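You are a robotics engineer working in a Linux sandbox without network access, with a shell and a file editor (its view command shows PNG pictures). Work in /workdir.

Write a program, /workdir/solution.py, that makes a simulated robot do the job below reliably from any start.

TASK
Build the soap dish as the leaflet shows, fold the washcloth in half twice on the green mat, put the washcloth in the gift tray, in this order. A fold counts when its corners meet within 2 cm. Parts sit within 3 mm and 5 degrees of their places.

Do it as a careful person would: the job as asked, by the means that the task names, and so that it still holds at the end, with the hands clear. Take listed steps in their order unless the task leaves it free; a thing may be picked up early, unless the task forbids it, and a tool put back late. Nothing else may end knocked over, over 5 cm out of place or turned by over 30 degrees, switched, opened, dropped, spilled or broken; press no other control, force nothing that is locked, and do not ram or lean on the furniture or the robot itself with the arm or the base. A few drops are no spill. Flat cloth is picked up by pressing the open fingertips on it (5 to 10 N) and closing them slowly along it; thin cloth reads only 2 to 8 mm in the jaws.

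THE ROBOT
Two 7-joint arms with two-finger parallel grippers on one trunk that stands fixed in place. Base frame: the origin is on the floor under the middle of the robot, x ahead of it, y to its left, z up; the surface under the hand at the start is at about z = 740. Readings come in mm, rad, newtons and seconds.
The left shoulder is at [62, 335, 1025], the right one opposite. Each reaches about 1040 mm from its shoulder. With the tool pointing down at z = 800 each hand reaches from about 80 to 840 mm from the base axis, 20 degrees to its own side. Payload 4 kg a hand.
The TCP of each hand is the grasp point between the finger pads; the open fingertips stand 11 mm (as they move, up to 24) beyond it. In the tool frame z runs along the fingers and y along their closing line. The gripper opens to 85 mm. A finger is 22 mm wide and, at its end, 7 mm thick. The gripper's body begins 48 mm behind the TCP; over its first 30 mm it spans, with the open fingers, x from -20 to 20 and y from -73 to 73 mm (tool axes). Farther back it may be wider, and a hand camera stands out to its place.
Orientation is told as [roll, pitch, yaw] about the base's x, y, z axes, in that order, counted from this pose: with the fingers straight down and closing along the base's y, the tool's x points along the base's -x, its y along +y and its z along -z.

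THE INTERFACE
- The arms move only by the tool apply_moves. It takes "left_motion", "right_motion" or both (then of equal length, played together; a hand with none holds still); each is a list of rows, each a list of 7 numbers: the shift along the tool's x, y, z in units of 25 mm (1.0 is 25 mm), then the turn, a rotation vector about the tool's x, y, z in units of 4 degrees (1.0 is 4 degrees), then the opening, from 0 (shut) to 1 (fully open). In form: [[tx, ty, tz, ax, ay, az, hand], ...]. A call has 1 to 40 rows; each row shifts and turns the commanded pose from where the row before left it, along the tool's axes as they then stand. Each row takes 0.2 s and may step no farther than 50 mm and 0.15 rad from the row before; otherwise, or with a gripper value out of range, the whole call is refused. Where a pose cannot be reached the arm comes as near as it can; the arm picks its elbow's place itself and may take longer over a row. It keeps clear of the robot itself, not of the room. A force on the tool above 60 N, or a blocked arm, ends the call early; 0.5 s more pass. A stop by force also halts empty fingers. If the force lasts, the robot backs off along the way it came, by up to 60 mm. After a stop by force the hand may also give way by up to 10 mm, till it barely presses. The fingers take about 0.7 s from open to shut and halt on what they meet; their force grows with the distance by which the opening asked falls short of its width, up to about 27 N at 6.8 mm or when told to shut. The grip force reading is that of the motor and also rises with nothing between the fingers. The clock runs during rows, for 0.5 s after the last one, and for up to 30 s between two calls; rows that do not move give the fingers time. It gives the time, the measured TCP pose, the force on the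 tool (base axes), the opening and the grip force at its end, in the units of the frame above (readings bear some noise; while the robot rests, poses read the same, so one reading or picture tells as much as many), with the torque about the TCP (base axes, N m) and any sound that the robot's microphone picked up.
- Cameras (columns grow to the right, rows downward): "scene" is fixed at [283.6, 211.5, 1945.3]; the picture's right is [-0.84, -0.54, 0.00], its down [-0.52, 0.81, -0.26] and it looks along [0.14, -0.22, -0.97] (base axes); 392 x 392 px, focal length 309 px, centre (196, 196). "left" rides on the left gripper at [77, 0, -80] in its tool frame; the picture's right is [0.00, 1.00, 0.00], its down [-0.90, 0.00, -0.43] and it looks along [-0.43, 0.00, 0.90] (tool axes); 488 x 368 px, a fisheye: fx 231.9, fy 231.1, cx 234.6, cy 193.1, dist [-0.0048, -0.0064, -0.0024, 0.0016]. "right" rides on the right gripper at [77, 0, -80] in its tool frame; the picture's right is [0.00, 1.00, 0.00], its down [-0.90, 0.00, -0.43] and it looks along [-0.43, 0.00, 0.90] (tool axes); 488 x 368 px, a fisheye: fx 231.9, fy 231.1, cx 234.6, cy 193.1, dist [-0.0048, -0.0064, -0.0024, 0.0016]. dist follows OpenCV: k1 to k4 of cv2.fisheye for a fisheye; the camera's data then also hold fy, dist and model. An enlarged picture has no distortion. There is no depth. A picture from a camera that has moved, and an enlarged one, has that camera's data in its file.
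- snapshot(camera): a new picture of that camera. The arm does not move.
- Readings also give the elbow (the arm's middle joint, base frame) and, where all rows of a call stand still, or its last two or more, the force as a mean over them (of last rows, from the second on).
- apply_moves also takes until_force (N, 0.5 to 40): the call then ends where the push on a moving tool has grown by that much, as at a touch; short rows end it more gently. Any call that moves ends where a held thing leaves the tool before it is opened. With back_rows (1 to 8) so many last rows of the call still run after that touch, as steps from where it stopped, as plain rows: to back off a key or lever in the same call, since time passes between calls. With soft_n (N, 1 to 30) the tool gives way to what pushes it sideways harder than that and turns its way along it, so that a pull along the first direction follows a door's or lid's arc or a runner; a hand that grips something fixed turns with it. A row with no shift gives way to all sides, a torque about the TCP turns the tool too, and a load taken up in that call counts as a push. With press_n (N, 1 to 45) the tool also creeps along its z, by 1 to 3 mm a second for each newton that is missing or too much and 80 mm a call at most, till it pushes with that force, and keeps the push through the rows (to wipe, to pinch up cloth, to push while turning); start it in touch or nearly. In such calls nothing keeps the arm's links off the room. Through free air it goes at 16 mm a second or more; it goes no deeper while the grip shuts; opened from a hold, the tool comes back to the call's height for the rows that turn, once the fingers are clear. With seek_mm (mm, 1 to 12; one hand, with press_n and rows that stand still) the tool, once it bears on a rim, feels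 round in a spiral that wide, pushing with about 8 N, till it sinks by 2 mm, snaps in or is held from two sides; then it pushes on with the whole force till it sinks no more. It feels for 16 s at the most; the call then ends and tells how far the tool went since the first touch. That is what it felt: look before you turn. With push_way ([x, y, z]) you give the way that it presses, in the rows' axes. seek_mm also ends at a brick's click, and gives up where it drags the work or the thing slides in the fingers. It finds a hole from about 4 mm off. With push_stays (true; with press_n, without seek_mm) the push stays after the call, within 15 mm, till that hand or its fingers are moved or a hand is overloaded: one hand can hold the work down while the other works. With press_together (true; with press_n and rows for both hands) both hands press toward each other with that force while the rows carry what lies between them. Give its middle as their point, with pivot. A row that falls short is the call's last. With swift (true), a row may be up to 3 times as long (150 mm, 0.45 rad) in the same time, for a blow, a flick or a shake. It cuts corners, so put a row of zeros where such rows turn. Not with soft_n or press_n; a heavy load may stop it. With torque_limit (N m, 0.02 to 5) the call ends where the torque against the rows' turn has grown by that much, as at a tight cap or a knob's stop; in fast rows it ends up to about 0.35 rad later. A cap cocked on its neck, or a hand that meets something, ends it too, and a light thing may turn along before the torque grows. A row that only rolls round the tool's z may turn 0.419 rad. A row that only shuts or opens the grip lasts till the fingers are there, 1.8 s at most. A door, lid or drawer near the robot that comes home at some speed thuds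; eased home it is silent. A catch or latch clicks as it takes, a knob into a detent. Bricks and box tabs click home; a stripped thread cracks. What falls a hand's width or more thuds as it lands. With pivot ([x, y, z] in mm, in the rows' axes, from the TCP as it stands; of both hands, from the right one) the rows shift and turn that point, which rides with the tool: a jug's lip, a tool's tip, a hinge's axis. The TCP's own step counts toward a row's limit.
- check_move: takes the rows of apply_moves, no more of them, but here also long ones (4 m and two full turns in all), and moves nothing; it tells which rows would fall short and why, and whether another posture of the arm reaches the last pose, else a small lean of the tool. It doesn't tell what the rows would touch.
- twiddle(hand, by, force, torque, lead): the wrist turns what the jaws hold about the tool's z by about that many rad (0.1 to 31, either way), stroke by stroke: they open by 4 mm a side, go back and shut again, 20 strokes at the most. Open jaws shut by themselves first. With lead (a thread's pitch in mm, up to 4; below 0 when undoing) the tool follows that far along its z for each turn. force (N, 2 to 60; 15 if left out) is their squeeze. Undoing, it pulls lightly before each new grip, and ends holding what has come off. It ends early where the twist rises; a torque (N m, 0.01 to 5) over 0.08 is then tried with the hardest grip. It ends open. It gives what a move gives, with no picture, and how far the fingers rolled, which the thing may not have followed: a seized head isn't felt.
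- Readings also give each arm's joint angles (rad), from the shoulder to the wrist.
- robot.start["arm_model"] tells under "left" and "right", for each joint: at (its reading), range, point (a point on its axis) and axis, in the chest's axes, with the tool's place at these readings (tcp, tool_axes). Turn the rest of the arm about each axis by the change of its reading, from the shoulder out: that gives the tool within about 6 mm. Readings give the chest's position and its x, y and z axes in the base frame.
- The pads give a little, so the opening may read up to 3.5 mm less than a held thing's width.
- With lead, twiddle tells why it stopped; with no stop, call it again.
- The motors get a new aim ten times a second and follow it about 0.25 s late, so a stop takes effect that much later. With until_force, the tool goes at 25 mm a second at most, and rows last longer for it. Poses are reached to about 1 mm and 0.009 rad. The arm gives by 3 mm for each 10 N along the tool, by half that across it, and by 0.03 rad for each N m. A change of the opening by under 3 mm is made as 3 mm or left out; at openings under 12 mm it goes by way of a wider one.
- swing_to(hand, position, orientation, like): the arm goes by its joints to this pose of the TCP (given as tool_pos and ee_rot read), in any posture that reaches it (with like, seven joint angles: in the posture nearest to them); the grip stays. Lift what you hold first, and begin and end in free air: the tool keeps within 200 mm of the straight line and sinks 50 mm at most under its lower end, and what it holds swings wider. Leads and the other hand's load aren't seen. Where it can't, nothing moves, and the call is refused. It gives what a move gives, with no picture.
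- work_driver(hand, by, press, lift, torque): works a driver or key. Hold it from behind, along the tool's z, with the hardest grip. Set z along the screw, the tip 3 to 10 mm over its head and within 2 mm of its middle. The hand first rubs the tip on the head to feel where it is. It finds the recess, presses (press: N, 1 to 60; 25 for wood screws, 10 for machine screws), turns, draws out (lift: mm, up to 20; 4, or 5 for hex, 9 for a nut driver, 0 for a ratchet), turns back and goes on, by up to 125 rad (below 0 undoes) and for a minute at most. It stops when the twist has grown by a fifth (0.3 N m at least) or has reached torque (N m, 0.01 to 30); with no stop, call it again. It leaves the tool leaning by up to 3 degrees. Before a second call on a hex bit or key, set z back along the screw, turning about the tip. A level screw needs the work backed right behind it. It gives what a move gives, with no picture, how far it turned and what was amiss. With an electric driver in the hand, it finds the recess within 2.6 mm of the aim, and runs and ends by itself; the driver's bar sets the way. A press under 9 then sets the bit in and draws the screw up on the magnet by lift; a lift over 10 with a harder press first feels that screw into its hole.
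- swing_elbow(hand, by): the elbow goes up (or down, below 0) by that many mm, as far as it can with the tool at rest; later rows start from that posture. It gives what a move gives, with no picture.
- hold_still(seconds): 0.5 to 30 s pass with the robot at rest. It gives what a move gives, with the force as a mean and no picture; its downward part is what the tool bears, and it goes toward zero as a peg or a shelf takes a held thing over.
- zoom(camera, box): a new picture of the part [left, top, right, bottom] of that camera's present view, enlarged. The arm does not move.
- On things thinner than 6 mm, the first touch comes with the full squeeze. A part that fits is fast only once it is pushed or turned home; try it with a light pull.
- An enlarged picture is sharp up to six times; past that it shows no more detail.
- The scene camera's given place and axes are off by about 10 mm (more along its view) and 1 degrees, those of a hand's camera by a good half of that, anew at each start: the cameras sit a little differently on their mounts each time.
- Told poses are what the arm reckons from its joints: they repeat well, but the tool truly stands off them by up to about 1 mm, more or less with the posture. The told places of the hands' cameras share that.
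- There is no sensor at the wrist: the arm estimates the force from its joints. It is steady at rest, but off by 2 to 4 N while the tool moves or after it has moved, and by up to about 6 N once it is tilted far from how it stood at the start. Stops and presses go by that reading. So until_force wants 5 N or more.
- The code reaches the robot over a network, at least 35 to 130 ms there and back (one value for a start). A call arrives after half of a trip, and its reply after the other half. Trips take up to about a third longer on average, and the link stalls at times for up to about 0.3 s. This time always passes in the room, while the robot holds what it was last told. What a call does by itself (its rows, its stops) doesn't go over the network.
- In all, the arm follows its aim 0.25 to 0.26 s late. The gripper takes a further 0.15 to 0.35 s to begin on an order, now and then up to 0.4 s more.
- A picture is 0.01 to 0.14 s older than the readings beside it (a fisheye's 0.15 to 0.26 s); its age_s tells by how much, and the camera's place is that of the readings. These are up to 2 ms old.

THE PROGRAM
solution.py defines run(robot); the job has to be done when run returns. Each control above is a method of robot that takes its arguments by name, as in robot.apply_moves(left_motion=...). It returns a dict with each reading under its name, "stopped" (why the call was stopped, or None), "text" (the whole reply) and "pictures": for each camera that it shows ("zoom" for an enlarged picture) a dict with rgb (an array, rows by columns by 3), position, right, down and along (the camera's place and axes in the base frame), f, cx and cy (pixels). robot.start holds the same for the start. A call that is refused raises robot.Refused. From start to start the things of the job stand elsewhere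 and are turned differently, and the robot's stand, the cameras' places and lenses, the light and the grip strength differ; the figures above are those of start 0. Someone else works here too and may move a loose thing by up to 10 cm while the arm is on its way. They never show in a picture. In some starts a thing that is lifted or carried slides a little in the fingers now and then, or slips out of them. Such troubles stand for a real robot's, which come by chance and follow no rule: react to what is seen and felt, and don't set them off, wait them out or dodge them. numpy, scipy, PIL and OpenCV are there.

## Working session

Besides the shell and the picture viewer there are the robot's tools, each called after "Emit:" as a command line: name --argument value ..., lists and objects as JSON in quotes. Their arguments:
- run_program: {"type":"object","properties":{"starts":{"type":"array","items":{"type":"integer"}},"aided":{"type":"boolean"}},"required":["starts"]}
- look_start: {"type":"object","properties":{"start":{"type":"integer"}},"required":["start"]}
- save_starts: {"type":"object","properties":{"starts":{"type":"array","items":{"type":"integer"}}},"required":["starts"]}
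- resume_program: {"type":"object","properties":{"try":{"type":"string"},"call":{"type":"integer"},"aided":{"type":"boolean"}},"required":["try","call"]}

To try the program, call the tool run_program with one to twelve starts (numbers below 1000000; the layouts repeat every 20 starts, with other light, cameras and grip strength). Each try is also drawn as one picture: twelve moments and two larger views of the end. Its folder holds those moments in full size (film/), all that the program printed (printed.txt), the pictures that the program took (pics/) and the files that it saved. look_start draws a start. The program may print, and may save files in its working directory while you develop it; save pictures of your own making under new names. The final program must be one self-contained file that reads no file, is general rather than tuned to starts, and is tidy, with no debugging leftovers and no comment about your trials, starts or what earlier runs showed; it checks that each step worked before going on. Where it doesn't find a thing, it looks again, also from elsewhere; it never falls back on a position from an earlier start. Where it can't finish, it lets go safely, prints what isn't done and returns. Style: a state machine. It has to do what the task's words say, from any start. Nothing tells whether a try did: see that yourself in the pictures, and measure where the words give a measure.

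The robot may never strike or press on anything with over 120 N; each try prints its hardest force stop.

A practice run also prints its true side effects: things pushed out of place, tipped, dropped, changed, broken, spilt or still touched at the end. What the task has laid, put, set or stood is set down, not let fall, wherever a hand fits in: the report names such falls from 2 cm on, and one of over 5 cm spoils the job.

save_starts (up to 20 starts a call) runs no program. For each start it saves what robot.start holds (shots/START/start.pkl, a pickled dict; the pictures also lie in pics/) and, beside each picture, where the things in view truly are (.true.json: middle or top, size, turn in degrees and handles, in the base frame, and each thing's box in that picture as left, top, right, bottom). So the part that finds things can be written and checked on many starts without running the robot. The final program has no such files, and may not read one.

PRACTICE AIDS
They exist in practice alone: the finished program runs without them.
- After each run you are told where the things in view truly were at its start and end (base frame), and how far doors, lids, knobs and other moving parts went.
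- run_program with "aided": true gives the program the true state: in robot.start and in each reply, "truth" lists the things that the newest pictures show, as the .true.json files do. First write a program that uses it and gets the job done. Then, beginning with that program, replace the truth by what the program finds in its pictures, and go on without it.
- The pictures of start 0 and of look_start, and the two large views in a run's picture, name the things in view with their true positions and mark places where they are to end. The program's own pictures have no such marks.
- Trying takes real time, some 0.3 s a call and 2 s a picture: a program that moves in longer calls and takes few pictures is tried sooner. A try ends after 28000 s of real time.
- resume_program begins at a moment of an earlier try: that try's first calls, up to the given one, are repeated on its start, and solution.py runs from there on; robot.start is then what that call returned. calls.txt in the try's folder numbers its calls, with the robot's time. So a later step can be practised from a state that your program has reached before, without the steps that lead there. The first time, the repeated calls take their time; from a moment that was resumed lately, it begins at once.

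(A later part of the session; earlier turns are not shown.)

```bash
cd /workdir; cat src/s60_cloth*
```

```text
# ---------------------------------------------------------------- the washcloth

# A pinch presses with force and goes through stages of (opening, lean) till the fingers are shut.
# Fingers that end less than least apart have missed.
Pinch = namedtuple('Pinch', 'force least stages')
CORNER_PINCH = Pinch(7, 2.5, [(36, 0), (0, 0)])
TOP_PINCH = Pinch(6, 1.8, [(28, 0), (0, 0)])
PACK_PINCH = Pinch(7, 6.5, [(60, 0.3), (0, 0.3)])
CORNER_INSET = np.array([19.0, 17.0])   # from the edge that is taken, and from the side
FREE_FALL = 42.0                        # how high the fingers let go of a flap that is to spring flat
PACK_DEPTH = 44.0                       # how far from the corner the inner finger lands
PACK_LEAN = 0.3

# A fold takes one end of the cloth and carries it the given way over to the other end, where the hand has a lean.
# In its lane, on the left side (1) or the right (-1), a hand scoops at a slant with its inner finger at an inset
# (from the end, from the side); it sets that point down with an offset (ahead, to the left) from its mirror image.
Fold = namedtuple('Fold', 'way pinch lean lanes')
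Lane = namedtuple('Lane', 'side inset slant offset')
FOLDS = [Fold(0.0, Pinch(8, 1.8, [(39, 0.1), (0, 0.1)]), 0.1,
              {'left': Lane(1, (36, 17), 0, (0, -12)), 'right': Lane(-1, (36, 17), 0, (3, -9))}),
         Fold(-PI / 2, Pinch(8, 3.5, [(52, 0.2), (0, 0.2)]), 0.2, {'left': Lane(1, (46, 42), 0, (-2, 6))})]
MIDDLES = np.array([[0, 0], [1, 0], [1, -1]]) * CLOTH_SIDE / 4      # where each fold leaves the cloth's middle


def tip_pose(tip, z, yaw, pitch=0.0, roll=0.0, width=0.0):
    """The pose that puts the fingertips at this point and height."""
    place = pose(*tip[:2], z, yaw, pitch, roll)
    place[:3] -= tip_depth(width) * tool_axes(place)[:, 2]
    return place


def reaching(hand, tip, z, yaw, lean=(0.0, 0.0)):
    """The pose with the shut fingertips at this point and height that leans one way, and on as far as reach needs."""
    options = []
    for extra in sorted(np.arange(-12, 13) * 0.05, key=abs):
        ahead, aside = turned(lean + extra * unit(bearing(hand, tip)), -yaw)
        options.append(tip_pose(tip, z, yaw, -ahead, aside))
    return min(options, key=lambda option: shortfall(hand, option))


def opened(place, width, way=None):
    """The pose that keeps the fingertips at their depth when they open; and, given a way, the hind finger in its place."""
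    _, closing, along = tool_axes(place).T
    shift = (tip_depth(0) - tip_depth(width)) * along
    if way is not None:
        shift = shift + closing * math.copysign(width / 2, closing[:2] @ unit(way))
    return place + pose(*shift)


def touching(hand, tip, z, yaw, width):
    """The pose with both open fingertips at this height, pitched as far as reach needs."""
    options = [tip_pose(tip, z, yaw, pitch, 0, width) for pitch in sorted(np.arange(-9, 10) * 0.05, key=abs)]
    return min(options, key=lambda option: shortfall(hand, raised(option, 30)))


def closing(pinch):
    """The openings and leans of a pinch, row by row."""
    rows = [np.array(pinch.stages[0], float)]
    for stage in pinch.stages[1:]:
        rows += list(np.linspace(rows[-1], stage, math.ceil(max(abs(stage - rows[-1]) / [5.2, 0.1])) + 1)[1:])
    return rows + rows[-1:] * 2


def nipping(hand, tip, z, yaw, pinch):
    """The path on which both fingers close in on a point of the cloth."""
    place = touching(hand, tip, z, yaw, pinch.stages[0][0])
    return [(place, width) for width, _ in closing(pinch)]


def scooping(hand, tip, z, yaw, inward, pinch):
    """The path on which the inner finger stays on a point of the cloth while the outer one turns up the cloth's end."""
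    return [(opened(reaching(hand, tip, z, yaw, lean * unit(inward)), width, inward + PI), width)
            for width, lean in closing(pinch)]


def hand_for(point):
    return 'left' if point[1] > -60 else 'right'


class ClothStates:
    """The states that open, fold and pack the washcloth. Each returns the next state."""

    def plan_work(self):
        """Chooses the middle of a square of the mat that is clear of the dish and the tray."""
        taken = max(placed(shape.points, place)[:, 1].max() for shape, place in ((FRAME, self.frame), (TRAY, self.tray)))
        self.work = np.array([max(self.edge + 18, 350) + CLOTH_SIDE / 2, max(taken + CLOTH_SIDE / 2 + 45, 30)])
        self.spot = self.work + [0, 150] if self.spot is None else self.spot
        print('    work', self.work)  #DEV
        return self.find_cloth

    def view_cloth(self, spot):
        """The cloth's outline as seen from over a spot, or None; and whether that shows all of it."""
        arms, hand = self.arms, hand_for(spot)
        place = within_reach(hand, lookout([max(spot[0] - 30, 350), spot[1]], 345, PI))
        arms.move({each: [place if each == hand else PARKED[each]] for each in HANDS}, width=FULL_WIDTH, rest=2)
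        view = arms.look(hand, [*spot, MAT], 290)
        plan = Plan(view, spot, 300, (TRAY_FLOOR if self.over_tray(spot) else MAT) + CLOTH_THICK * 2 ** self.folds)
        patch = cloth_patch(plan, ~self.over_tray(plan.xy, 20) & (plan.xy[..., 0] > self.edge - 5))
        if patch is None:
            return None, False
        outline = Outline(plan, patch)
        hidden = view.behind_fingers(np.column_stack([outline.points, np.full(len(outline.points), MAT)]))
        return outline, plan.seen[plan.grown(patch, 3)].all() and not hidden.any()

    def see_cloth(self):
        """Gets the cloth's whole outline, looking first where it was last and then all over the mat."""
        around = [self.work + offset for offset in ([0, 250], [0, 0], [0, -300], [200, 200], [200, -200])]
        for spot in [self.spot] + around + [self.tray[:2]]:
            for _ in range(3):
                outline, whole = self.view_cloth(spot)
                if outline is None:
                    break
                spot = outline.middle
                if whole:
                    self.cloth, self.spot = outline, spot
                    return outline
        raise Trouble('the washcloth was not found')

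    def find_cloth(self):
        """Looks at the cloth and goes on with what it needs. Only folds that were made here and lie neatly count."""
        self.arms.relax()
        self.done -= {'folds', 'tray'}
        cloth = self.see_cloth()
        corners, stray = cloth.quad()  #DEV
        sides = length(corners - np.roll(corners, 1, axis=0)) if corners is not None else np.zeros(4)  #DEV
        print('    cloth', self.folds, cloth.folds(), cloth.middle.round(), 'area %.3f' % (cloth.area / CLOTH_SIDE ** 2), sides.round(), round(stray, 1))  #DEV
        self.report()  #DEV
        neat = cloth.folds() in range(self.folds + 1)
        self.folds = cloth.folds() if neat else 0
        if self.folds == 2:
            self.done.add('folds')
            return self.check_tray
        on_dish = outside(cloth.points, self.frame, self.frame[5], FRAME.half).min() < 5
        if on_dish or self.over_tray(cloth.points, 5).any():
            return self.shake_out
        return self.fold if neat else self.open_out

    def slide(self, turn, pivot, goal):
        """Turns the cloth about a pivot and brings that to a goal, by pressing the open fingers on its middle."""
        arms, start = self.arms, self.cloth.middle
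        end = goal + turned(start - pivot, turn)
        hand = hand_for(start)
        yaw = wrist_yaw(hand, start, turn / 2) - turn / 2
        first = touching(hand, start, MAT, yaw, 68)
        arms.travel(hand, raised(first, 70), width=68, rest=1)
        arms.go(hand, first, step=5, until_force=6)
        last = touching(hand, end, MAT, yaw + turn, 68)
        arms.go(hand, raised(last, arms.place(hand)[2] - first[2]), step=15, press_n=5)
        arms.go(hand, raised(last, 90))
        self.spot = end
        return self.find_cloth

    def pinch(self, paths, pinch):
        """Pinches up the cloth with each hand on its path, unless it has been moved. Tells whether all of them hold it."""
        arms, places = self.arms, {hand: path[0][0] for hand, path in paths.items()}
        arms.move({hand: [raised(place, 110), raised(place, 55)] for hand, place in places.items()},
                  width=pinch.stages[0][0], rest=2)
        if not all(self.cloth.agrees(arms.look(hand, raised(place, -20), 110), place) for hand, place in places.items()):
            return False
        arms.move({hand: [raised(place, 12)] for hand, place in places.items()}, step=15, until_force=12)
        for hand, place in places.items():
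            arms.go(hand, raised(place, -12), step=5, until_force=6)
        print('    touch', [((arms.place(hand) - places[hand])[2].round(1), arms.reading[hand + '_contact_force'][2]) for hand in places])  #DEV
        above = {hand: arms.place(hand)[2] - place[2] for hand, place in places.items()}
        arms.play({hand: [(raised(place, above[hand]), width) for place, width in path[1:]] for hand, path in paths.items()},
                  press_n=pinch.force)
        print('    pinch', [((arms.place(hand) - paths[hand][-1][0])[2].round(1), arms.reading[hand + '_contact_force'][2], arms.width(hand)) for hand in places])  #DEV
        arms.move({hand: [raised(arms.place(hand), 25)] for hand in places}, step=8)
        print('    lifted', [arms.width(hand) for hand in places])  #DEV
        return self.holds_cloth(places, pinch)

    def holds_cloth(self, hands, pinch):
        return all(self.arms.width(hand) > pinch.least for hand in hands)

    def release(self, hands, opening=60, way=None):
        """Opens the fingers and draws them up and back. Given a way, they give room that way to what springs out."""
        arms = self.arms
        shift = pose(0, 0, 0) if way is None else pose(*opening / 2 * unit(way), 0)
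        shares = np.r_[np.linspace(0.2, 1, 7), 1, 1]
        arms.play({hand: [(arms.place(hand) + share * shift, max(share * opening, arms.asked[hand])) for share in shares]
                   for hand in hands})
        back = {hand: pose(*-40 * unit(bearing(hand, arms.place(hand))), 110) for hand in hands}
        arms.move({hand: [raised(arms.place(hand), 30), arms.place(hand) + back[hand]] for hand in hands}, step=30)
        return self.find_cloth

    def unclasp(self, places, ways):
        """Opens the fingers at these poses so that the flap between them falls the given way, and draws them up."""
        arms, widths = self.arms, np.r_[np.linspace(12, 72, 11), 72, 72]
        arms.play({hand: [(opened(place, width, ways[hand]), width) for width in widths] for hand, place in places.items()})
        self.film('open', places)  #DEV
        arms.move({hand: [raised(arms.place(hand), 100)] for hand in places}, step=25)
        return self.find_cloth

    def shake_out(self):
        """Lifts the cloth by the top layer at one corner, so that it falls open, and trails it onto the mat."""
        arms, cloth, hand = self.arms, self.cloth, hand_for(self.cloth.middle)
        self.folds = self.openings = 0
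        options = [(cloth.middle, 0.0, -1.0)]
        options += [(corner.point + 32 * unit(corner.inward), corner.inward, corner.grade) for corner in cloth.corners]

        def merit(option):
            tip, _, grade = option
            rim = abs(outside(tip, self.tray, self.tray[5], TRAY.half))
            room = min(rim, outside(tip, self.frame, self.frame[5], FRAME.half), tip[0] - self.edge, 30)
            reach = shortfall(hand, touching(hand, tip, MAT, PI, 0))
            return grade + (room - reach) / 10 - sum(length(tip - old) < 20 for old in self.tried_tips)

        tip, inward, _ = max(options, key=merit)
        self.tried_tips.append(tip)
        yaw = wrist_yaw(hand, tip, inward + PI / 2)
        floor = TRAY_FLOOR if self.over_tray(tip) else MAT
        if self.pinch({hand: nipping(hand, tip, floor + 2 * CLOTH_THICK, yaw, TOP_PINCH)}, TOP_PINCH):
            goal, top = self.work - [0, 110], MAT + math.sqrt(2) * CLOTH_SIDE + 30
            back = goal + [0, 330 if hand == 'left' else 120]
            route = [(tip, top), (back, top), (back, top - 80), (goal, MAT + FREE_FALL)]
            arms.go(hand, *[reaching(hand, point, z, yaw) for point, z in route], step=25)
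            self.spot, self.tried_tips = self.work, []
        return self.release([hand])

    def open_out(self):
        """Takes the cloth by the corners of its near or far edge, lets it hang and lays it out."""
        edges = [edge for edge in self.cloth.edges() if edge[0] > 0.1]
        if not edges or self.openings >= 3:
            return self.shake_out
        grade, first, second = max(edges, key=lambda edge: edge[0] * (3 + abs(unit(heading(edge[2].point - edge[1].point))[1])))
        facing, middle = heading(second.point - first.point) - PI / 2, (first.point + second.point) / 2
        way = 0.0 if math.cos(facing) > -0.3 else PI
        turn = wrap(way - facing)
        depth = ((middle - self.cloth.points) @ unit(facing)).max()
        goal = self.work + unit(way) * min(depth, CLOTH_SIDE) / 2
        paths, lanes = {}, {}
        for side, corner in ((-1, first), (1, second)):
            hand = 'left' if side * math.cos(way) > 0 else 'right'
            outward = corner.inward + side * 0.75 * PI
            tip = corner.point - turned(CORNER_INSET * [1, side], outward)
            yaw = wrist_yaw(hand, tip, outward + PI / 2 + wrap(way - outward) / 2) - wrap(way - outward) / 2
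            paths[hand] = nipping(hand, tip, MAT + CLOTH_THICK, yaw, CORNER_PINCH)
            lanes[hand] = side * (CLOTH_SIDE / 2 - CORNER_INSET[1] - 4), yaw + wrap(way - outward)
        print('    edge %.2f' % grade, round(way), round(turn, 2), (goal - middle).round())  #DEV
        if abs(turn) > 0.8 or length(goal - middle) > 130 or any(shortfall(hand, paths[hand][0][0]) for hand in HANDS):
            self.openings += 0.5
            return self.slide(turn, middle, goal)
        self.openings += 1
        if self.pinch(paths, CORNER_PINCH):
            self.lay_out(lanes, way)
        return self.release(HANDS, 70, way)

    def lay_out(self, lanes, way):
        """Lifts the cloth till it hangs free, and trails it this way over the work square.
        lanes gives each hand's place to the left of the middle, and its yaw.
        """
        arms, ahead, across = self.arms, unit(way), unit(way + PI / 2)
        hang = CLOTH_SIDE - CORNER_INSET[0] - CORNER_PINCH.stages[0][0] / 2 + 10
        start = np.mean([arms.place(hand)[:2] for hand in HANDS], axis=0)
        goal = self.work + ahead * (hang - CLOTH_SIDE / 2 - 25)
        back = goal - ahead * (hang + 80)
        route = [(start + 0.3 * (back - start), 0.45 * hang, 0.9), (start + 0.7 * (back - start), hang + 25, 1),
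                 (back, hang + 25, 1), (back + ahead * 90, hang - 20, 1), (goal - ahead * 30, FREE_FALL, 1), (goal, FREE_FALL, 1)]
        routes = {hand: [reaching(hand, point + across * aside * spread, MAT + z, yaw) for point, z, spread in route]
                  for hand, (aside, yaw) in lanes.items()}
        arms.move({hand: poses[:3] for hand, poses in routes.items()}, step=25)
        print('    hanging', [arms.width(hand) for hand in lanes])  #DEV
        arms.move({hand: poses[3:] for hand, poses in routes.items()}, step=20)
        print('    laid', [arms.width(hand) for hand in lanes])  #DEV
        self.spot = self.work

    def fold(self):
        """Takes one end of the cloth, carries it over in an arc and sets it down on the other end."""
        arms, fold, (corners, _) = self.arms, FOLDS[self.folds], self.cloth.quad()
        first = np.argmin(turned(corners, -fold.way) @ [1, 1])
        back_right, front_right, front_left, back_left = np.roll(corners, -first, axis=0)
        way = heading(front_right + front_left - back_right - back_left)
        home, turn = self.work + MIDDLES[self.folds], wrap(fold.way - way)
        print('    lies', (corners.mean(0) - home).round(), round(turn, 2))  #DEV
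        if length(corners.mean(0) - home) > 35 or abs(turn) > 0.25:
            return self.slide(turn, corners.mean(0), home)
        thick, paths, arcs, falls = CLOTH_THICK * 2 ** self.folds, {}, {}, {}
        for hand, (side, inset, slant, offset) in fold.lanes.items():
            start, end = (back_left, front_left) if side > 0 else (back_right, front_right)
            start = start + turned(np.multiply(inset, [1, -side]), way)
            end = end + turned(np.multiply(inset, [-1, -side]) + offset, way)
            yaw, falls[hand] = wrist_yaw(hand, start, way + PI / 2), way + side * slant
            paths[hand] = scooping(hand, start, MAT + thick, yaw - side * slant, way - side * slant, fold.pinch)
            arcs[hand] = []
            for angle in np.linspace(0, PI, 11)[1:]:
                share, turn = (1 - math.cos(angle)) / 2, -side * slant * math.cos(angle)
                height = 2 * thick + 16 * (1 - angle / PI) + 0.36 * length(end - start) * math.sin(angle)
                lean = (1 - share) * fold.pinch.stages[-1][1] + share * fold.lean
                arcs[hand].append(reaching(hand, start + share * (end - start), MAT + height, yaw + turn, lean * unit(way + turn)))
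        if not self.pinch(paths, fold.pinch):
            return self.release(paths)
        self.film('pinched', paths)  #DEV
        arms.move(arcs, step=20, rest=1)
        self.film('down', paths)  #DEV
        self.folds, self.openings, self.open_way = self.folds + 1, 0, way + PI / 4
        self.spot = self.work + MIDDLES[self.folds]
        return self.unclasp({hand: arc[-1] for hand, arc in arcs.items()}, falls)

    def check_tray(self):
        """Finds the tray anew and sees whether the folded cloth lies within it."""
        self.tray = self.locate(TRAY, self.tray)
        print('    in tray', outside(self.cloth.points, self.tray, self.tray[5], TRAY.half).max().round())  #DEV
        if self.over_tray(self.cloth.points, -3).all():
            self.done.add('tray')
            return self.inspect_dish
        return self.shake_out if self.over_tray(self.cloth.points, 20).any() else self.pack

    def tray_pose(self, way, yaw, ahead, height):
        """The right tool's pose with its tips this far ahead of the cloth's place in the tray and this high over its floor.
        That place leaves room for the fingers at the end of the way.
        """
        middle = placed(np.r_[-np.sign(unit(way - self.tray[5])) * [28, 15], 0], self.tray)[:2]
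        return reaching('right', middle + ahead * unit(way), TRAY_FLOOR + height, yaw, -PACK_LEAN * unit(way))

    def pack(self):
        """Scoops up the cloth by the corner where its layers end, and trails it along a diagonal into the tray."""
        arms, (corners, _) = self.arms, self.cloth.quad()
        corner = corners[np.argmax(corners @ unit(self.open_way))]
        way, half = heading(corner - corners.mean(0)), length(corner - corners.mean(0))
        out, lead, hang = unit(way), half - PACK_DEPTH, 2 * half - PACK_DEPTH
        inner = corner - PACK_DEPTH * out
        turn = min(wrap(self.tray[5] + np.arange(1, 8, 2) * PI / 4 - way), key=lambda turn: abs(turn) + shortfall(
            'right', pose(*self.tray[:2] + (lead + PACK_LEAN * HAND_LENGTH) * unit(way + turn), MAT + 60)) / 30)
        yaw = wrist_yaw('right', inner, way + PI / 2 + turn / 2) - turn / 2
        print('    turn', round(turn, 2))  #DEV
        if not self.pinch({'right': scooping('right', inner, MAT + 4 * CLOTH_THICK, yaw, way + PI, PACK_PINCH)}, PACK_PINCH):
            return self.release(['right'])
        self.film('pinched', ['right'])  #DEV
        start, way, yaw = arms.place('right'), way + turn, yaw + turn
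        lift = [start + pose(*-out * back * hang, up) for back, up in ((0.3, 0.55 * hang), (0.6, hang + 20), (0.6, hang + 50))]
        arms.go('right', *lift, self.tray_pose(way, yaw, lead - hang, hang + 80), step=20, rest=2)
        self.film('hang', ['right'])  #DEV
        if not self.holds_cloth(['right'], TOP_PINCH):
            return self.release(['right'])
        sighted = TRAY.find(arms.look('right', self.tray, 300), self.tray[5])
        print('    tray now', [(place - self.tray)[:2].round() for place in sighted])  #DEV
        self.tray = sighted[0] if sighted else self.tray
        route = [(lead - hang, hang + 80), (lead - hang + 5, hang + 5), (lead - hang + 55, hang - 30), (lead - 12, 45), (lead, 22)]
        route = [self.tray_pose(way, yaw, *point) for point in route]
        arms.go('right', *route, step=15)
        self.film('down', ['right'])  #DEV
        self.spot, self.open_way = self.tray[:2], way
        return self.unclasp({'right': route[-1]}, {'right': way})
```

```bash
cd /workdir; cat src/s50_outline* src/s90_job*
```

```text
# ---------------------------------------------------------------- the cloth in pictures

CLOTH_SIDE = 266.0
CLOTH_THICK = 4.5
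PACE = 2.0                      # between the points of an outline

# The least and the greatest lengths of the sides, shortest first, of a cloth that lies neatly with no, one or two folds.
NEAT_SIDES = [([257] * 4, [285] * 4), ([124, 124, 258, 258], [142, 142, 283, 283]), ([125] * 4, [143] * 4)]

# A corner's index counts along the outline, inward is the heading of its bisector, and its grade
# tells from 0 to 1 how much it is like one of the cloth's own corners.
Corner = namedtuple('Corner', 'index point inward grade')


def cloth_patch(plan, bare):
    """The patch of cloth in a plan, or None. Glare counts as cloth only where bare says that nothing white lies."""
    pink = is_pink(plan.rgb)
    patches = plan.patches(plan.grown(plan.grown(pink | is_glaring(plan.rgb) & bare, -2), 2))[:5]
    patch = max(patches, key=lambda patch: (patch & pink).sum(), default=None)
    if patch is None or patch.sum() * plan.grain ** 2 < 2500 or (patch & pink).sum() * plan.grain ** 2 < 500:
        return None
    return ndimage.binary_fill_holes(plan.grown(plan.grown(patch, 2), -2))


class Outline:
    """The rim of the cloth as a plan shows it, running anticlockwise."""

    def __init__(self, plan, patch):
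        self.plan, self.patch = plan, patch
        self.middle, self.area = plan.xy[patch].mean(0), patch.sum() * plan.grain ** 2
        cells = max(cv2.findContours(patch.astype(np.uint8), cv2.RETR_EXTERNAL, cv2.CHAIN_APPROX_NONE)[0], key=len)
        rim = ndimage.gaussian_filter1d(plan.xy[cells[:, 0, 1], cells[:, 0, 0]], 1.5, axis=0, mode='wrap')
        rim = rim if cv2.contourArea(rim.astype(np.float32), oriented=True) > 0 else rim[::-1]
        run = np.r_[0, np.cumsum(length(np.diff(rim, axis=0)))]
        self.points = np.column_stack([np.interp(np.arange(0, run[-1], PACE), run, part) for part in rim.T])
        self.corners = self.find_corners()

    def chords(self, span):
        """From each point, the ways to the points that lie this far ahead and behind along the rim."""
        return [np.roll(self.points, side * round(span / PACE), axis=0) - self.points for side in (-1, 1)]

    def angles(self, span):
        """The inner angle at each point, measured over this span."""
        ahead, behind = (np.arctan2(chord[:, 1], chord[:, 0]) for chord in self.chords(span))
        return (behind - ahead) % (2 * PI)

    def find_corners(self):
        wide, close = self.angles(30), self.angles(8)
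        both, ahead = wide + close, self.chords(30)[0]
        tips = np.flatnonzero((both == ndimage.minimum_filter1d(both, 21, mode='wrap')) & (wide < 2.3))
        grades = np.clip((2.5 - close) / 0.6, 0, 1) * np.clip(1.4 - abs(wide - PI / 2) / 0.5, 0.2, 1)
        return [Corner(tip, self.points[tip], heading(ahead[tip]) + wide[tip] / 2, grades[tip]) for tip in tips]

    def between(self, first, second):
        """The rim from one corner on to another."""
        count = (second.index - first.index) % len(self.points)
        return np.roll(self.points, -first.index, axis=0)[:count + 1]

    def edge_grade(self, first, second):
        """How much the rim from one corner on to another is like one of the cloth's own edges."""
        rim = self.between(first, second)
        size = np.clip(1.5 - abs(len(rim) * PACE - CLOTH_SIDE) / 40, 0, 1)
        straightness = np.clip((length(rim[-1] - rim[0]) / (len(rim) * PACE) - 0.5) / 0.45, 0, 1)
        return size * straightness * math.sqrt(first.grade * second.grade)

    def edges(self):
        """All pairs of corners with their grades as the ends of an edge."""
        return [(self.edge_grade(*pair), *pair) for pair in itertools.permutations(self.corners, 2)]

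    def quad(self):
        """The corners, anticlockwise, of four straight lines fitted to the rim; and how far the rim strays from them."""
        middle, yaw, long, wide = tight_box(self.points)
        local, lines, stray = turned(self.points - middle, -yaw), [], 0.0
        sides = np.argmax(np.column_stack([local, -local]) - np.array([long, wide, long, wide]) / 2, axis=1)
        for side in range(4):
            out, along = turned(local[sides == side], -side * PI / 2).T
            if len(out) < 10:
                return None, math.inf
            slope, offset = np.polyfit(along, out, 1)
            stray = max(stray, abs(out - offset - slope * along).max())
            lines.append([*turned([1, -slope], side * PI / 2), offset])
        pairs = np.stack([lines, np.roll(lines, -1, axis=0)], 1)
        return middle + turned(np.linalg.solve(pairs[..., :2], pairs[..., 2:])[..., 0], yaw), stray

    def folds(self):
        """How many folds the cloth has, if it lies neatly; else None."""
        corners, stray = self.quad()
        if stray < 9:
            sides = np.sort(length(corners - np.roll(corners, 1, axis=0)))
            for folds, (least, most) in enumerate(NEAT_SIDES):
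                if (sides > least).all() and (sides < most).all():
                    return folds
        return None

    def agrees(self, view, centre):
        """Whether a later view shows the rim near a centre where it was."""
        near = length(self.points - centre[:2]) < 90
        inward = turned(np.subtract(*self.chords(8))[near], PI / 2)
        inward *= 11 / length(inward)[:, None]
        probes = np.stack([self.points[near] + inward, self.points[near] - inward])
        probes = np.dstack([probes, np.full(probes.shape[:2], MAT + 8)])
        shown = (view.shows(probes) & ~view.behind_fingers(probes.reshape(-1, 3)).reshape(2, -1)).all(0)
        colours = view.colours(view.project(probes))
        inside, beyond = (is_pink(colours) | is_glaring(colours))[0, shown], is_pink(colours)[1, shown]
        print('    agrees', shown.sum(), (inside & ~beyond).mean().round(2))  #DEV
        return shown.sum() > 5 and (inside & ~beyond).mean() > 0.6

# ---------------------------------------------------------------- the job

STEPS = {'dish': 'build the soap dish', 'folds': 'fold the washcloth twice', 'tray': 'put the washcloth in the tray'}
MOST_VISITS = 40


class Job(DishStates, ClothStates):
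    """The state machine: what is known so far, and the states that begin and end the job."""

    def __init__(self, robot):
        self.arms = Arms(robot)
        self.done, self.visits = set(), {}
        self.frame = self.tray = self.edge = None
        self.empty = list(POCKETS)                      # the pockets that have no slat yet
        self.parts, self.stock = [], []                 # the loose parts last seen, and those in the tray
        self.lump, self.ghosts = None, []               # a lump to take, and spots where there was none after all
        self.held = self.held_by = self.holding = None  # a part and the tool when it was taken, and the jaws' width
        self.just_set, self.misses, self.failed_grips = None, 0, []
        self.soap_aim = pose(0, 0, 0)                   # makes up for where the soap came to lie before
        self.work = self.spot = self.cloth = None       # where to fold, where to look, and the outline last seen
        self.folds, self.open_way = 0, None             # the folds made, and the way to the corner where the layers end
        self.openings, self.tried_tips = 0, []

    def get_ready(self):
        for hand in HANDS:
            self.arms.swing(hand, READY[hand])
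        return self.calibrate

    def calibrate(self):
        """Learns each hand camera's mount and colour cast from three views of the mat."""
        arms, views = self.arms, {hand: [] for hand in HANDS}
        ahead = 520 + 50 * ((self.visits['calibrate'] - 1) % 3)
        spots = {'left': (ahead, 190), 'right': (ahead, -240)}
        for twist, height in ((-1.4, 240), (0, 330), (1.4, 240)):
            arms.move({hand: [lookout(spots[hand], height, PI + twist * SIDE[hand])] for hand in HANDS},
                      width=FULL_WIDTH, rest=2)
            for hand in HANDS:
                views[hand].append(arms.look(hand, [*spots[hand], MAT], 0.9 * height))
        mounts = {hand: fit_mount(views[hand]) for hand in HANDS}
        if any(mount is None for mount in mounts.values()):
            return self.calibrate
        arms.mount, arms.gains = mounts, {hand: fit_gains(views[hand]) for hand in HANDS}
        arms.move({'left': [PARKED['left']], 'right': [READY['right']]})
        return self.survey

    def survey(self):
        self.tray = self.locate(TRAY, None)
        self.frame = self.locate(FRAME, self.tray - pose(150, 0, 0))
        self.edge = near_edge(self.arms.look('right', self.frame, 250))
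        print('    edge', self.edge)  #DEV
        return self.inspect_dish

    def leave(self):
        """Sets down whatever the hands still hold and takes them clear of the work."""
        arms = self.arms
        if self.holding:
            self.put_aside()
        for hand in HANDS:
            if arms.asked[hand] == 0:
                arms.go(hand, raised(arms.place(hand), MAT + 40 - arms.place(hand)[2]), step=5, until_force=6)
                self.release([hand])
            arms.travel(hand, PARKED[hand])

    def run(self, state):
        try:
            while state:
                name = state.__name__
                print(name, self.arms.reading['t'])  #DEV
                self.visits[name] = self.visits.get(name, 0) + 1
                if self.visits[name] > MOST_VISITS:
                    raise Trouble('too many tries at ' + name.replace('_', ' '))
                state = state()
        except (Trouble, self.arms.robot.Refused) as trouble:
            print('Stopped:', trouble)


def run(robot):
    job = Job(robot)
    job.run(job.get_ready)
    job.run(job.leave)
    for step, words in STEPS.items():
        print('Done:' if step in job.done else 'NOT done:', words)
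```

```bash
cd /workdir; cat src/s10_head* src/s15_world* src/s20_vision* src/s25_plan*
```

```text
"""Builds the soap dish, folds the washcloth in half twice and lays it in the gift tray.

Lengths are mm and angles rad, in the robot's base frame.
A pose is [x, y, z, roll, pitch, yaw].
"""
import copy
import itertools
import math
from collections import namedtuple

import cv2
import numpy as np
from scipy import ndimage
from scipy.optimize import least_squares
from scipy.spatial.transform import Rotation

PI = math.pi


# ---------------------------------------------------------------- geometry

def pose(x, y, z, yaw=0.0, pitch=0.0, roll=0.0):
    return np.array([x, y, z, roll, pitch, yaw], float)


def raised(place, height):
    return place + pose(0, 0, height)


def axes_of(place):
    """The axes of a thing at this pose, as columns."""
    return Rotation.from_euler('xyz', place[3:]).as_matrix()


def tool_axes(place):
    """The axes of a tool at this pose, as columns."""
    return axes_of(place) * [-1, 1, -1]


def unit(angle):
    return np.array([math.cos(angle), math.sin(angle)])


def heading(vector):
    return math.atan2(vector[1], vector[0])


def wrap(angle, period=2 * PI):
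    return (angle + period / 2) % period - period / 2


def turned(vector, angle):
    c, s = unit(angle)
    return np.asarray(vector) @ np.array([[c, s], [-s, c]])


def length(vector):
    return np.linalg.norm(vector, axis=-1)


def placed(points, place):
    """Points given in a thing's own axes, in the base frame."""
    return points @ axes_of(place).T + place[:3]


def follow(place, start, end):
    """Where a pose goes that is fixed to a thing which moves from start to end."""
    turn = axes_of(end) @ axes_of(start).T
    roll, pitch, yaw = Rotation.from_matrix(turn @ axes_of(place)).as_euler('xyz')
    rough = place[5] + end[5] - start[5]
    return pose(*(end[:3] + turn @ (place[:3] - start[:3])), rough + wrap(yaw - rough), pitch, roll)


# ---------------------------------------------------------------- the robot and the table

HANDS = ('left', 'right')
SIDE = {'left': 1, 'right': -1}
SHOULDER = {hand: np.array([62.0, 335.0 * SIDE[hand], 1025.0]) for hand in HANDS}
ARM_FOLDED = 250.0              # shoulder to wrist, at the least
ARM_REACH = 712.0               # ... and at the most
HAND_LENGTH = 310.0             # wrist to TCP
FULL_WIDTH = 85.0
CAMERA = np.array([77.0, 0.0, -80.0])
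CAMERA_AXES = np.array([[0.0, 1.0, 0.0], [-0.902, 0.0, -0.431], [-0.431, 0.0, 0.902]]).T

MAT = 740.0
MAT_TINT = (-0.36, -0.13)
MAT_GRID = np.array([48.67, 50.53])


def tip_depth(width):
    """How far the fingertips stand beyond the TCP at this opening."""
    return 24.0 - 13.0 * (width / FULL_WIDTH) ** 2.5


class Trouble(Exception):
    """The job can't go on."""


# ---------------------------------------------------------------- pictures

def tints(rgb):
    """Redness and blueness against green; neither changes in shade."""
    logs = np.log(np.asarray(rgb, np.float32) + 3)
    return logs[..., 0] - logs[..., 1], logs[..., 2] - logs[..., 1]


def is_green(rgb):
    red, blue = tints(rgb)
    return (red < -0.15) & (blue < 0.1)


def is_brown(rgb):
    """The frame's colour, also where it is so bright that its red is clipped."""
    red, blue = tints(rgb)
    return (red > np.where(rgb[..., 0] > 200, 0.2, 0.26)) & (blue < -0.15)


def is_tan(rgb):
    red, blue = tints(rgb)
    return (red > -0.02) & (red < 0.28) & (red - blue > 0.26) & (blue < -0.15) & (rgb[..., 1] > 30)


def is_violet(rgb):
    red, blue = tints(rgb)
    return (red > 0.08) & (blue > 0.2)


def is_pink(rgb):
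    red, blue = tints(rgb)
    return (red > 0.12) & (blue > -0.13) & (blue < 0.7 * red) & (rgb[..., 0] > 40)


def is_glaring(rgb):
    """The cloth's colour where it is so bright that its red is clipped."""
    red, blue = tints(rgb)
    return (rgb[..., 1] > 175) & (red > -0.08) & (blue > -0.08)


def is_white(rgb):
    red, blue = tints(rgb)
    return (red > -0.12) & (red < 0.13) & (abs(blue + 0.04) < 0.14) & (rgb[..., 1] > 60)


def is_pale(rgb):
    """A slat's colour, also where it glares."""
    red, blue = tints(rgb)
    return is_tan(rgb) & ~is_brown(rgb) | (rgb[..., 1] > 190) & (red > -0.12) & (red < 0.2) & (blue < 0.1)


def is_part(rgb):
    return is_pale(rgb) | is_violet(rgb)


def is_goods(rgb):
    return is_tan(rgb) | is_violet(rgb) | is_pink(rgb)


def is_nothing(rgb):
    return np.zeros(rgb.shape[:-1], bool)


def rays_meet(boxes, eye, points):
    """Which rays from the eye through the points meet any of the boxes."""
    rays = (points - eye)[:, None, :]
    rays = np.where(abs(rays) < 1e-9, 1e-9, rays)
    first, second = (boxes[:, 0] - eye) / rays, (boxes[:, 1] - eye) / rays
    enter, leave = np.minimum(first, second).max(2), np.maximum(first, second).min(2)
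    return ((enter < leave) & (leave > 0)).any(1)


class View:
    """An enlarged picture with its camera and the gripper before it.

    mount is the camera's true shift and turn from its told place; gains undo its colour cast.
    """

    def __init__(self, picture, mount, gains, tool, width):
        self.tool, self.width = tool, width
        self.rgb = cv2.GaussianBlur(picture['rgb'].astype(np.float32), (0, 0), 0.6) * gains
        self.focal = picture['f']
        self.centre = np.array([picture['cx'], picture['cy']]) - 0.5
        self.told_eye = np.array(picture['position'], float)
        self.told_axes = np.column_stack([picture['right'], picture['down'], picture['along']])
        self.remount(mount)

    def remount(self, mount):
        self.eye = self.told_eye + self.told_axes @ mount[:3]
        self.axes = self.told_axes @ Rotation.from_rotvec(mount[3:]).as_matrix()

    def project(self, points):
        local = (points - self.eye) @ self.axes
        return self.centre + self.focal * local[..., :2] / np.maximum(local[..., 2:], 1.0)

    def shows(self, points):
        """Which points lie within the picture."""
        pixels = self.project(points)
        return ((pixels > 4) & (pixels < np.array(self.rgb.shape[1::-1]) - 5)).all(-1)

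    def on_level(self, pixels, z):
        """Where the rays through these pixels meet the level z."""
        rays = np.column_stack([(pixels - self.centre) / self.focal, np.ones(len(pixels))]) @ self.axes.T
        return self.eye + rays * (z - self.eye[2]) / rays[:, 2:]

    def behind_fingers(self, points):
        """Which points the camera's own gripper hides."""
        axes, inner, tip = tool_axes(self.tool), self.width / 2 - 0.3, tip_depth(self.width) + 2
        boxes = [[[-12.5, side * inner, -100], [12.5, side * (inner + 14), tip]] for side in (-1, 1)]
        boxes += [[[-20, side * (inner + 2), -100], [20, side * 80, tip - 35]] for side in (-1, 1)]
        boxes.append([[-40, -40, -150], [22, 40, -46]])
        return rays_meet(np.sort(boxes, axis=1), (self.eye - self.tool[:3]) @ axes, (points - self.tool[:3]) @ axes)

    def without(self, parts):
        """This view with the parts blanked out."""
        hidden = np.zeros(self.rgb.shape[:2], np.uint8)
        for shape, place in parts:
            corners = placed(shape.points + 1.5 * np.sign(shape.points), place)
            cv2.fillConvexPoly(hidden, cv2.convexHull(self.project(corners).round().astype(np.int32)), 1)
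        view = copy.copy(self)
        view.rgb = np.where(hidden[..., None], np.float32('nan'), self.rgb)
        return view

    def colours(self, pixels):
        """The colours at these pixels; black outside the picture."""
        grid = pixels.astype(np.float32)
        return cv2.remap(self.rgb, grid[..., 0], grid[..., 1], cv2.INTER_LINEAR)


# ---------------------------------------------------------------- plans: pictures seen from straight above

class Plan:
    """A view redrawn as a square map of the level z; rows run along x and columns along y."""

    def __init__(self, view, centre, half, z, grain=1.0):
        self.grain = grain
        self.origin = np.asarray(centre[:2], float) - half
        steps = np.arange(round(2 * half / grain)) * grain
        self.xy = self.origin + np.stack(np.meshgrid(steps, steps, indexing='ij'), -1)
        self.pixels = view.project(np.dstack([self.xy, np.full(self.xy.shape[:2], z)]))
        self.rgb = view.colours(self.pixels)
        self.seen = np.pad(self.rgb[1:-1, 1:-1].any(2), 1)

    def disc(self, radius):
        size = 2 * round(radius / self.grain) + 1
        return cv2.getStructuringElement(cv2.MORPH_ELLIPSE, (size, size))

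    def grown(self, mask, by):
        change = cv2.dilate if by > 0 else cv2.erode
        return change(mask.astype(np.uint8), self.disc(abs(by))) > 0

    def patches(self, mask):
        """The connected patches of a mask, the largest first."""
        labels, count = ndimage.label(mask)
        return sorted((labels == label + 1 for label in range(count)), key=np.sum, reverse=True)


def tight_box(points):
    """The middle, the direction of the long sides, the length and the width of the least box round points."""
    middle, size, degrees = cv2.minAreaRect(points.astype(np.float32))
    return np.array(middle), math.radians(degrees) + PI / 2 * (size[0] < size[1]), max(size), min(size)


def near_edge(view):
    """Where the mat begins along x."""
    plan = Plan(view, view.eye, 320, MAT, 2.0)
    return plan.xy[plan.grown(is_green(plan.rgb), -4).sum(1) > 20, 0, 0].min() - 4


def grid_marks(view):
    """Pixels that lie on the mat's printed lines, and for each the axis that its line crosses."""
    plan = Plan(view, view.eye, 0.75 * (view.eye[2] - MAT), MAT, 0.5)
    bare = plan.grown(plan.grown(is_green(cv2.blur(plan.rgb, (5, 5))), 1), -7)
    shade = np.log(plan.rgb.sum(2) + 10)
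    pixels, axes = [], []
    for axis in range(2):
        ridge = -ndimage.gaussian_filter1d(ndimage.uniform_filter1d(shade, 50, 1 - axis), 2.0, axis, order=2)
        ridge *= ndimage.minimum_filter1d(bare, 50, 1 - axis)
        if not ridge.any():
            continue
        peaks = (ridge == ndimage.maximum_filter1d(ridge, 61, axis)) & (ridge > 2.5 * ridge[ridge != 0].std())
        peaks &= np.indices(peaks.shape)[1 - axis] % 30 == 0
        pixels.extend(plan.pixels[peaks])
        axes.extend([axis] * peaks.sum())
    return np.reshape(pixels, (-1, 2)), np.array(axes, int)


def fit_mount(views):
    """Finds how a camera sits on its hand from views of the mat's grid. Gives None if they don't tell."""
    marks = [grid_marks(view) for view in views]
    if min(np.bincount(axes, minlength=2).min() for _, axes in marks) < 8:
        return None

    def offsets(mount, origin):
        found = []
        for view, (pixels, axes) in zip(views, marks):
            view.remount(mount)
            across = view.on_level(pixels, MAT)[np.arange(len(axes)), axes]
            found.append(wrap(across - origin[axes], MAT_GRID[axes]))
        return np.concatenate(found)

    axes = np.concatenate([axes for _, axes in marks])
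    phases = np.exp(2j * PI * offsets(np.zeros(6), np.zeros(2)) / MAT_GRID[axes])
    origin = [np.angle(phases[axes == axis].sum()) / (2 * PI) * MAT_GRID[axis] for axis in range(2)]
    guess = np.r_[np.zeros(6), origin]
    for tolerance in (6.0, 2.0, 0.6):
        guess = least_squares(lambda x: np.r_[offsets(x[:6], x[6:]), x[:3] / 30, x[3:6] * 20], guess,
                              loss='cauchy', f_scale=tolerance, x_scale=[1, 1, 1, 0.005, 0.005, 0.005, 1, 1]).x
    print('mount', guess[:3].round(2), np.degrees(guess[3:6]).round(2), len(axes), np.median(abs(offsets(guess[:6], guess[6:]))).round(2))  #DEV
    return guess[:6] if np.median(abs(offsets(guess[:6], guess[6:]))) < 1.0 else None


def fit_gains(views):
    """The factors on red, green and blue that give the mat its plain colour."""
    red, blue = np.median(tints(np.concatenate([view.rgb[is_green(view.rgb)] for view in views])), axis=1)
    return np.exp([MAT_TINT[0] - red, 0, MAT_TINT[1] - blue]).astype(np.float32)
```

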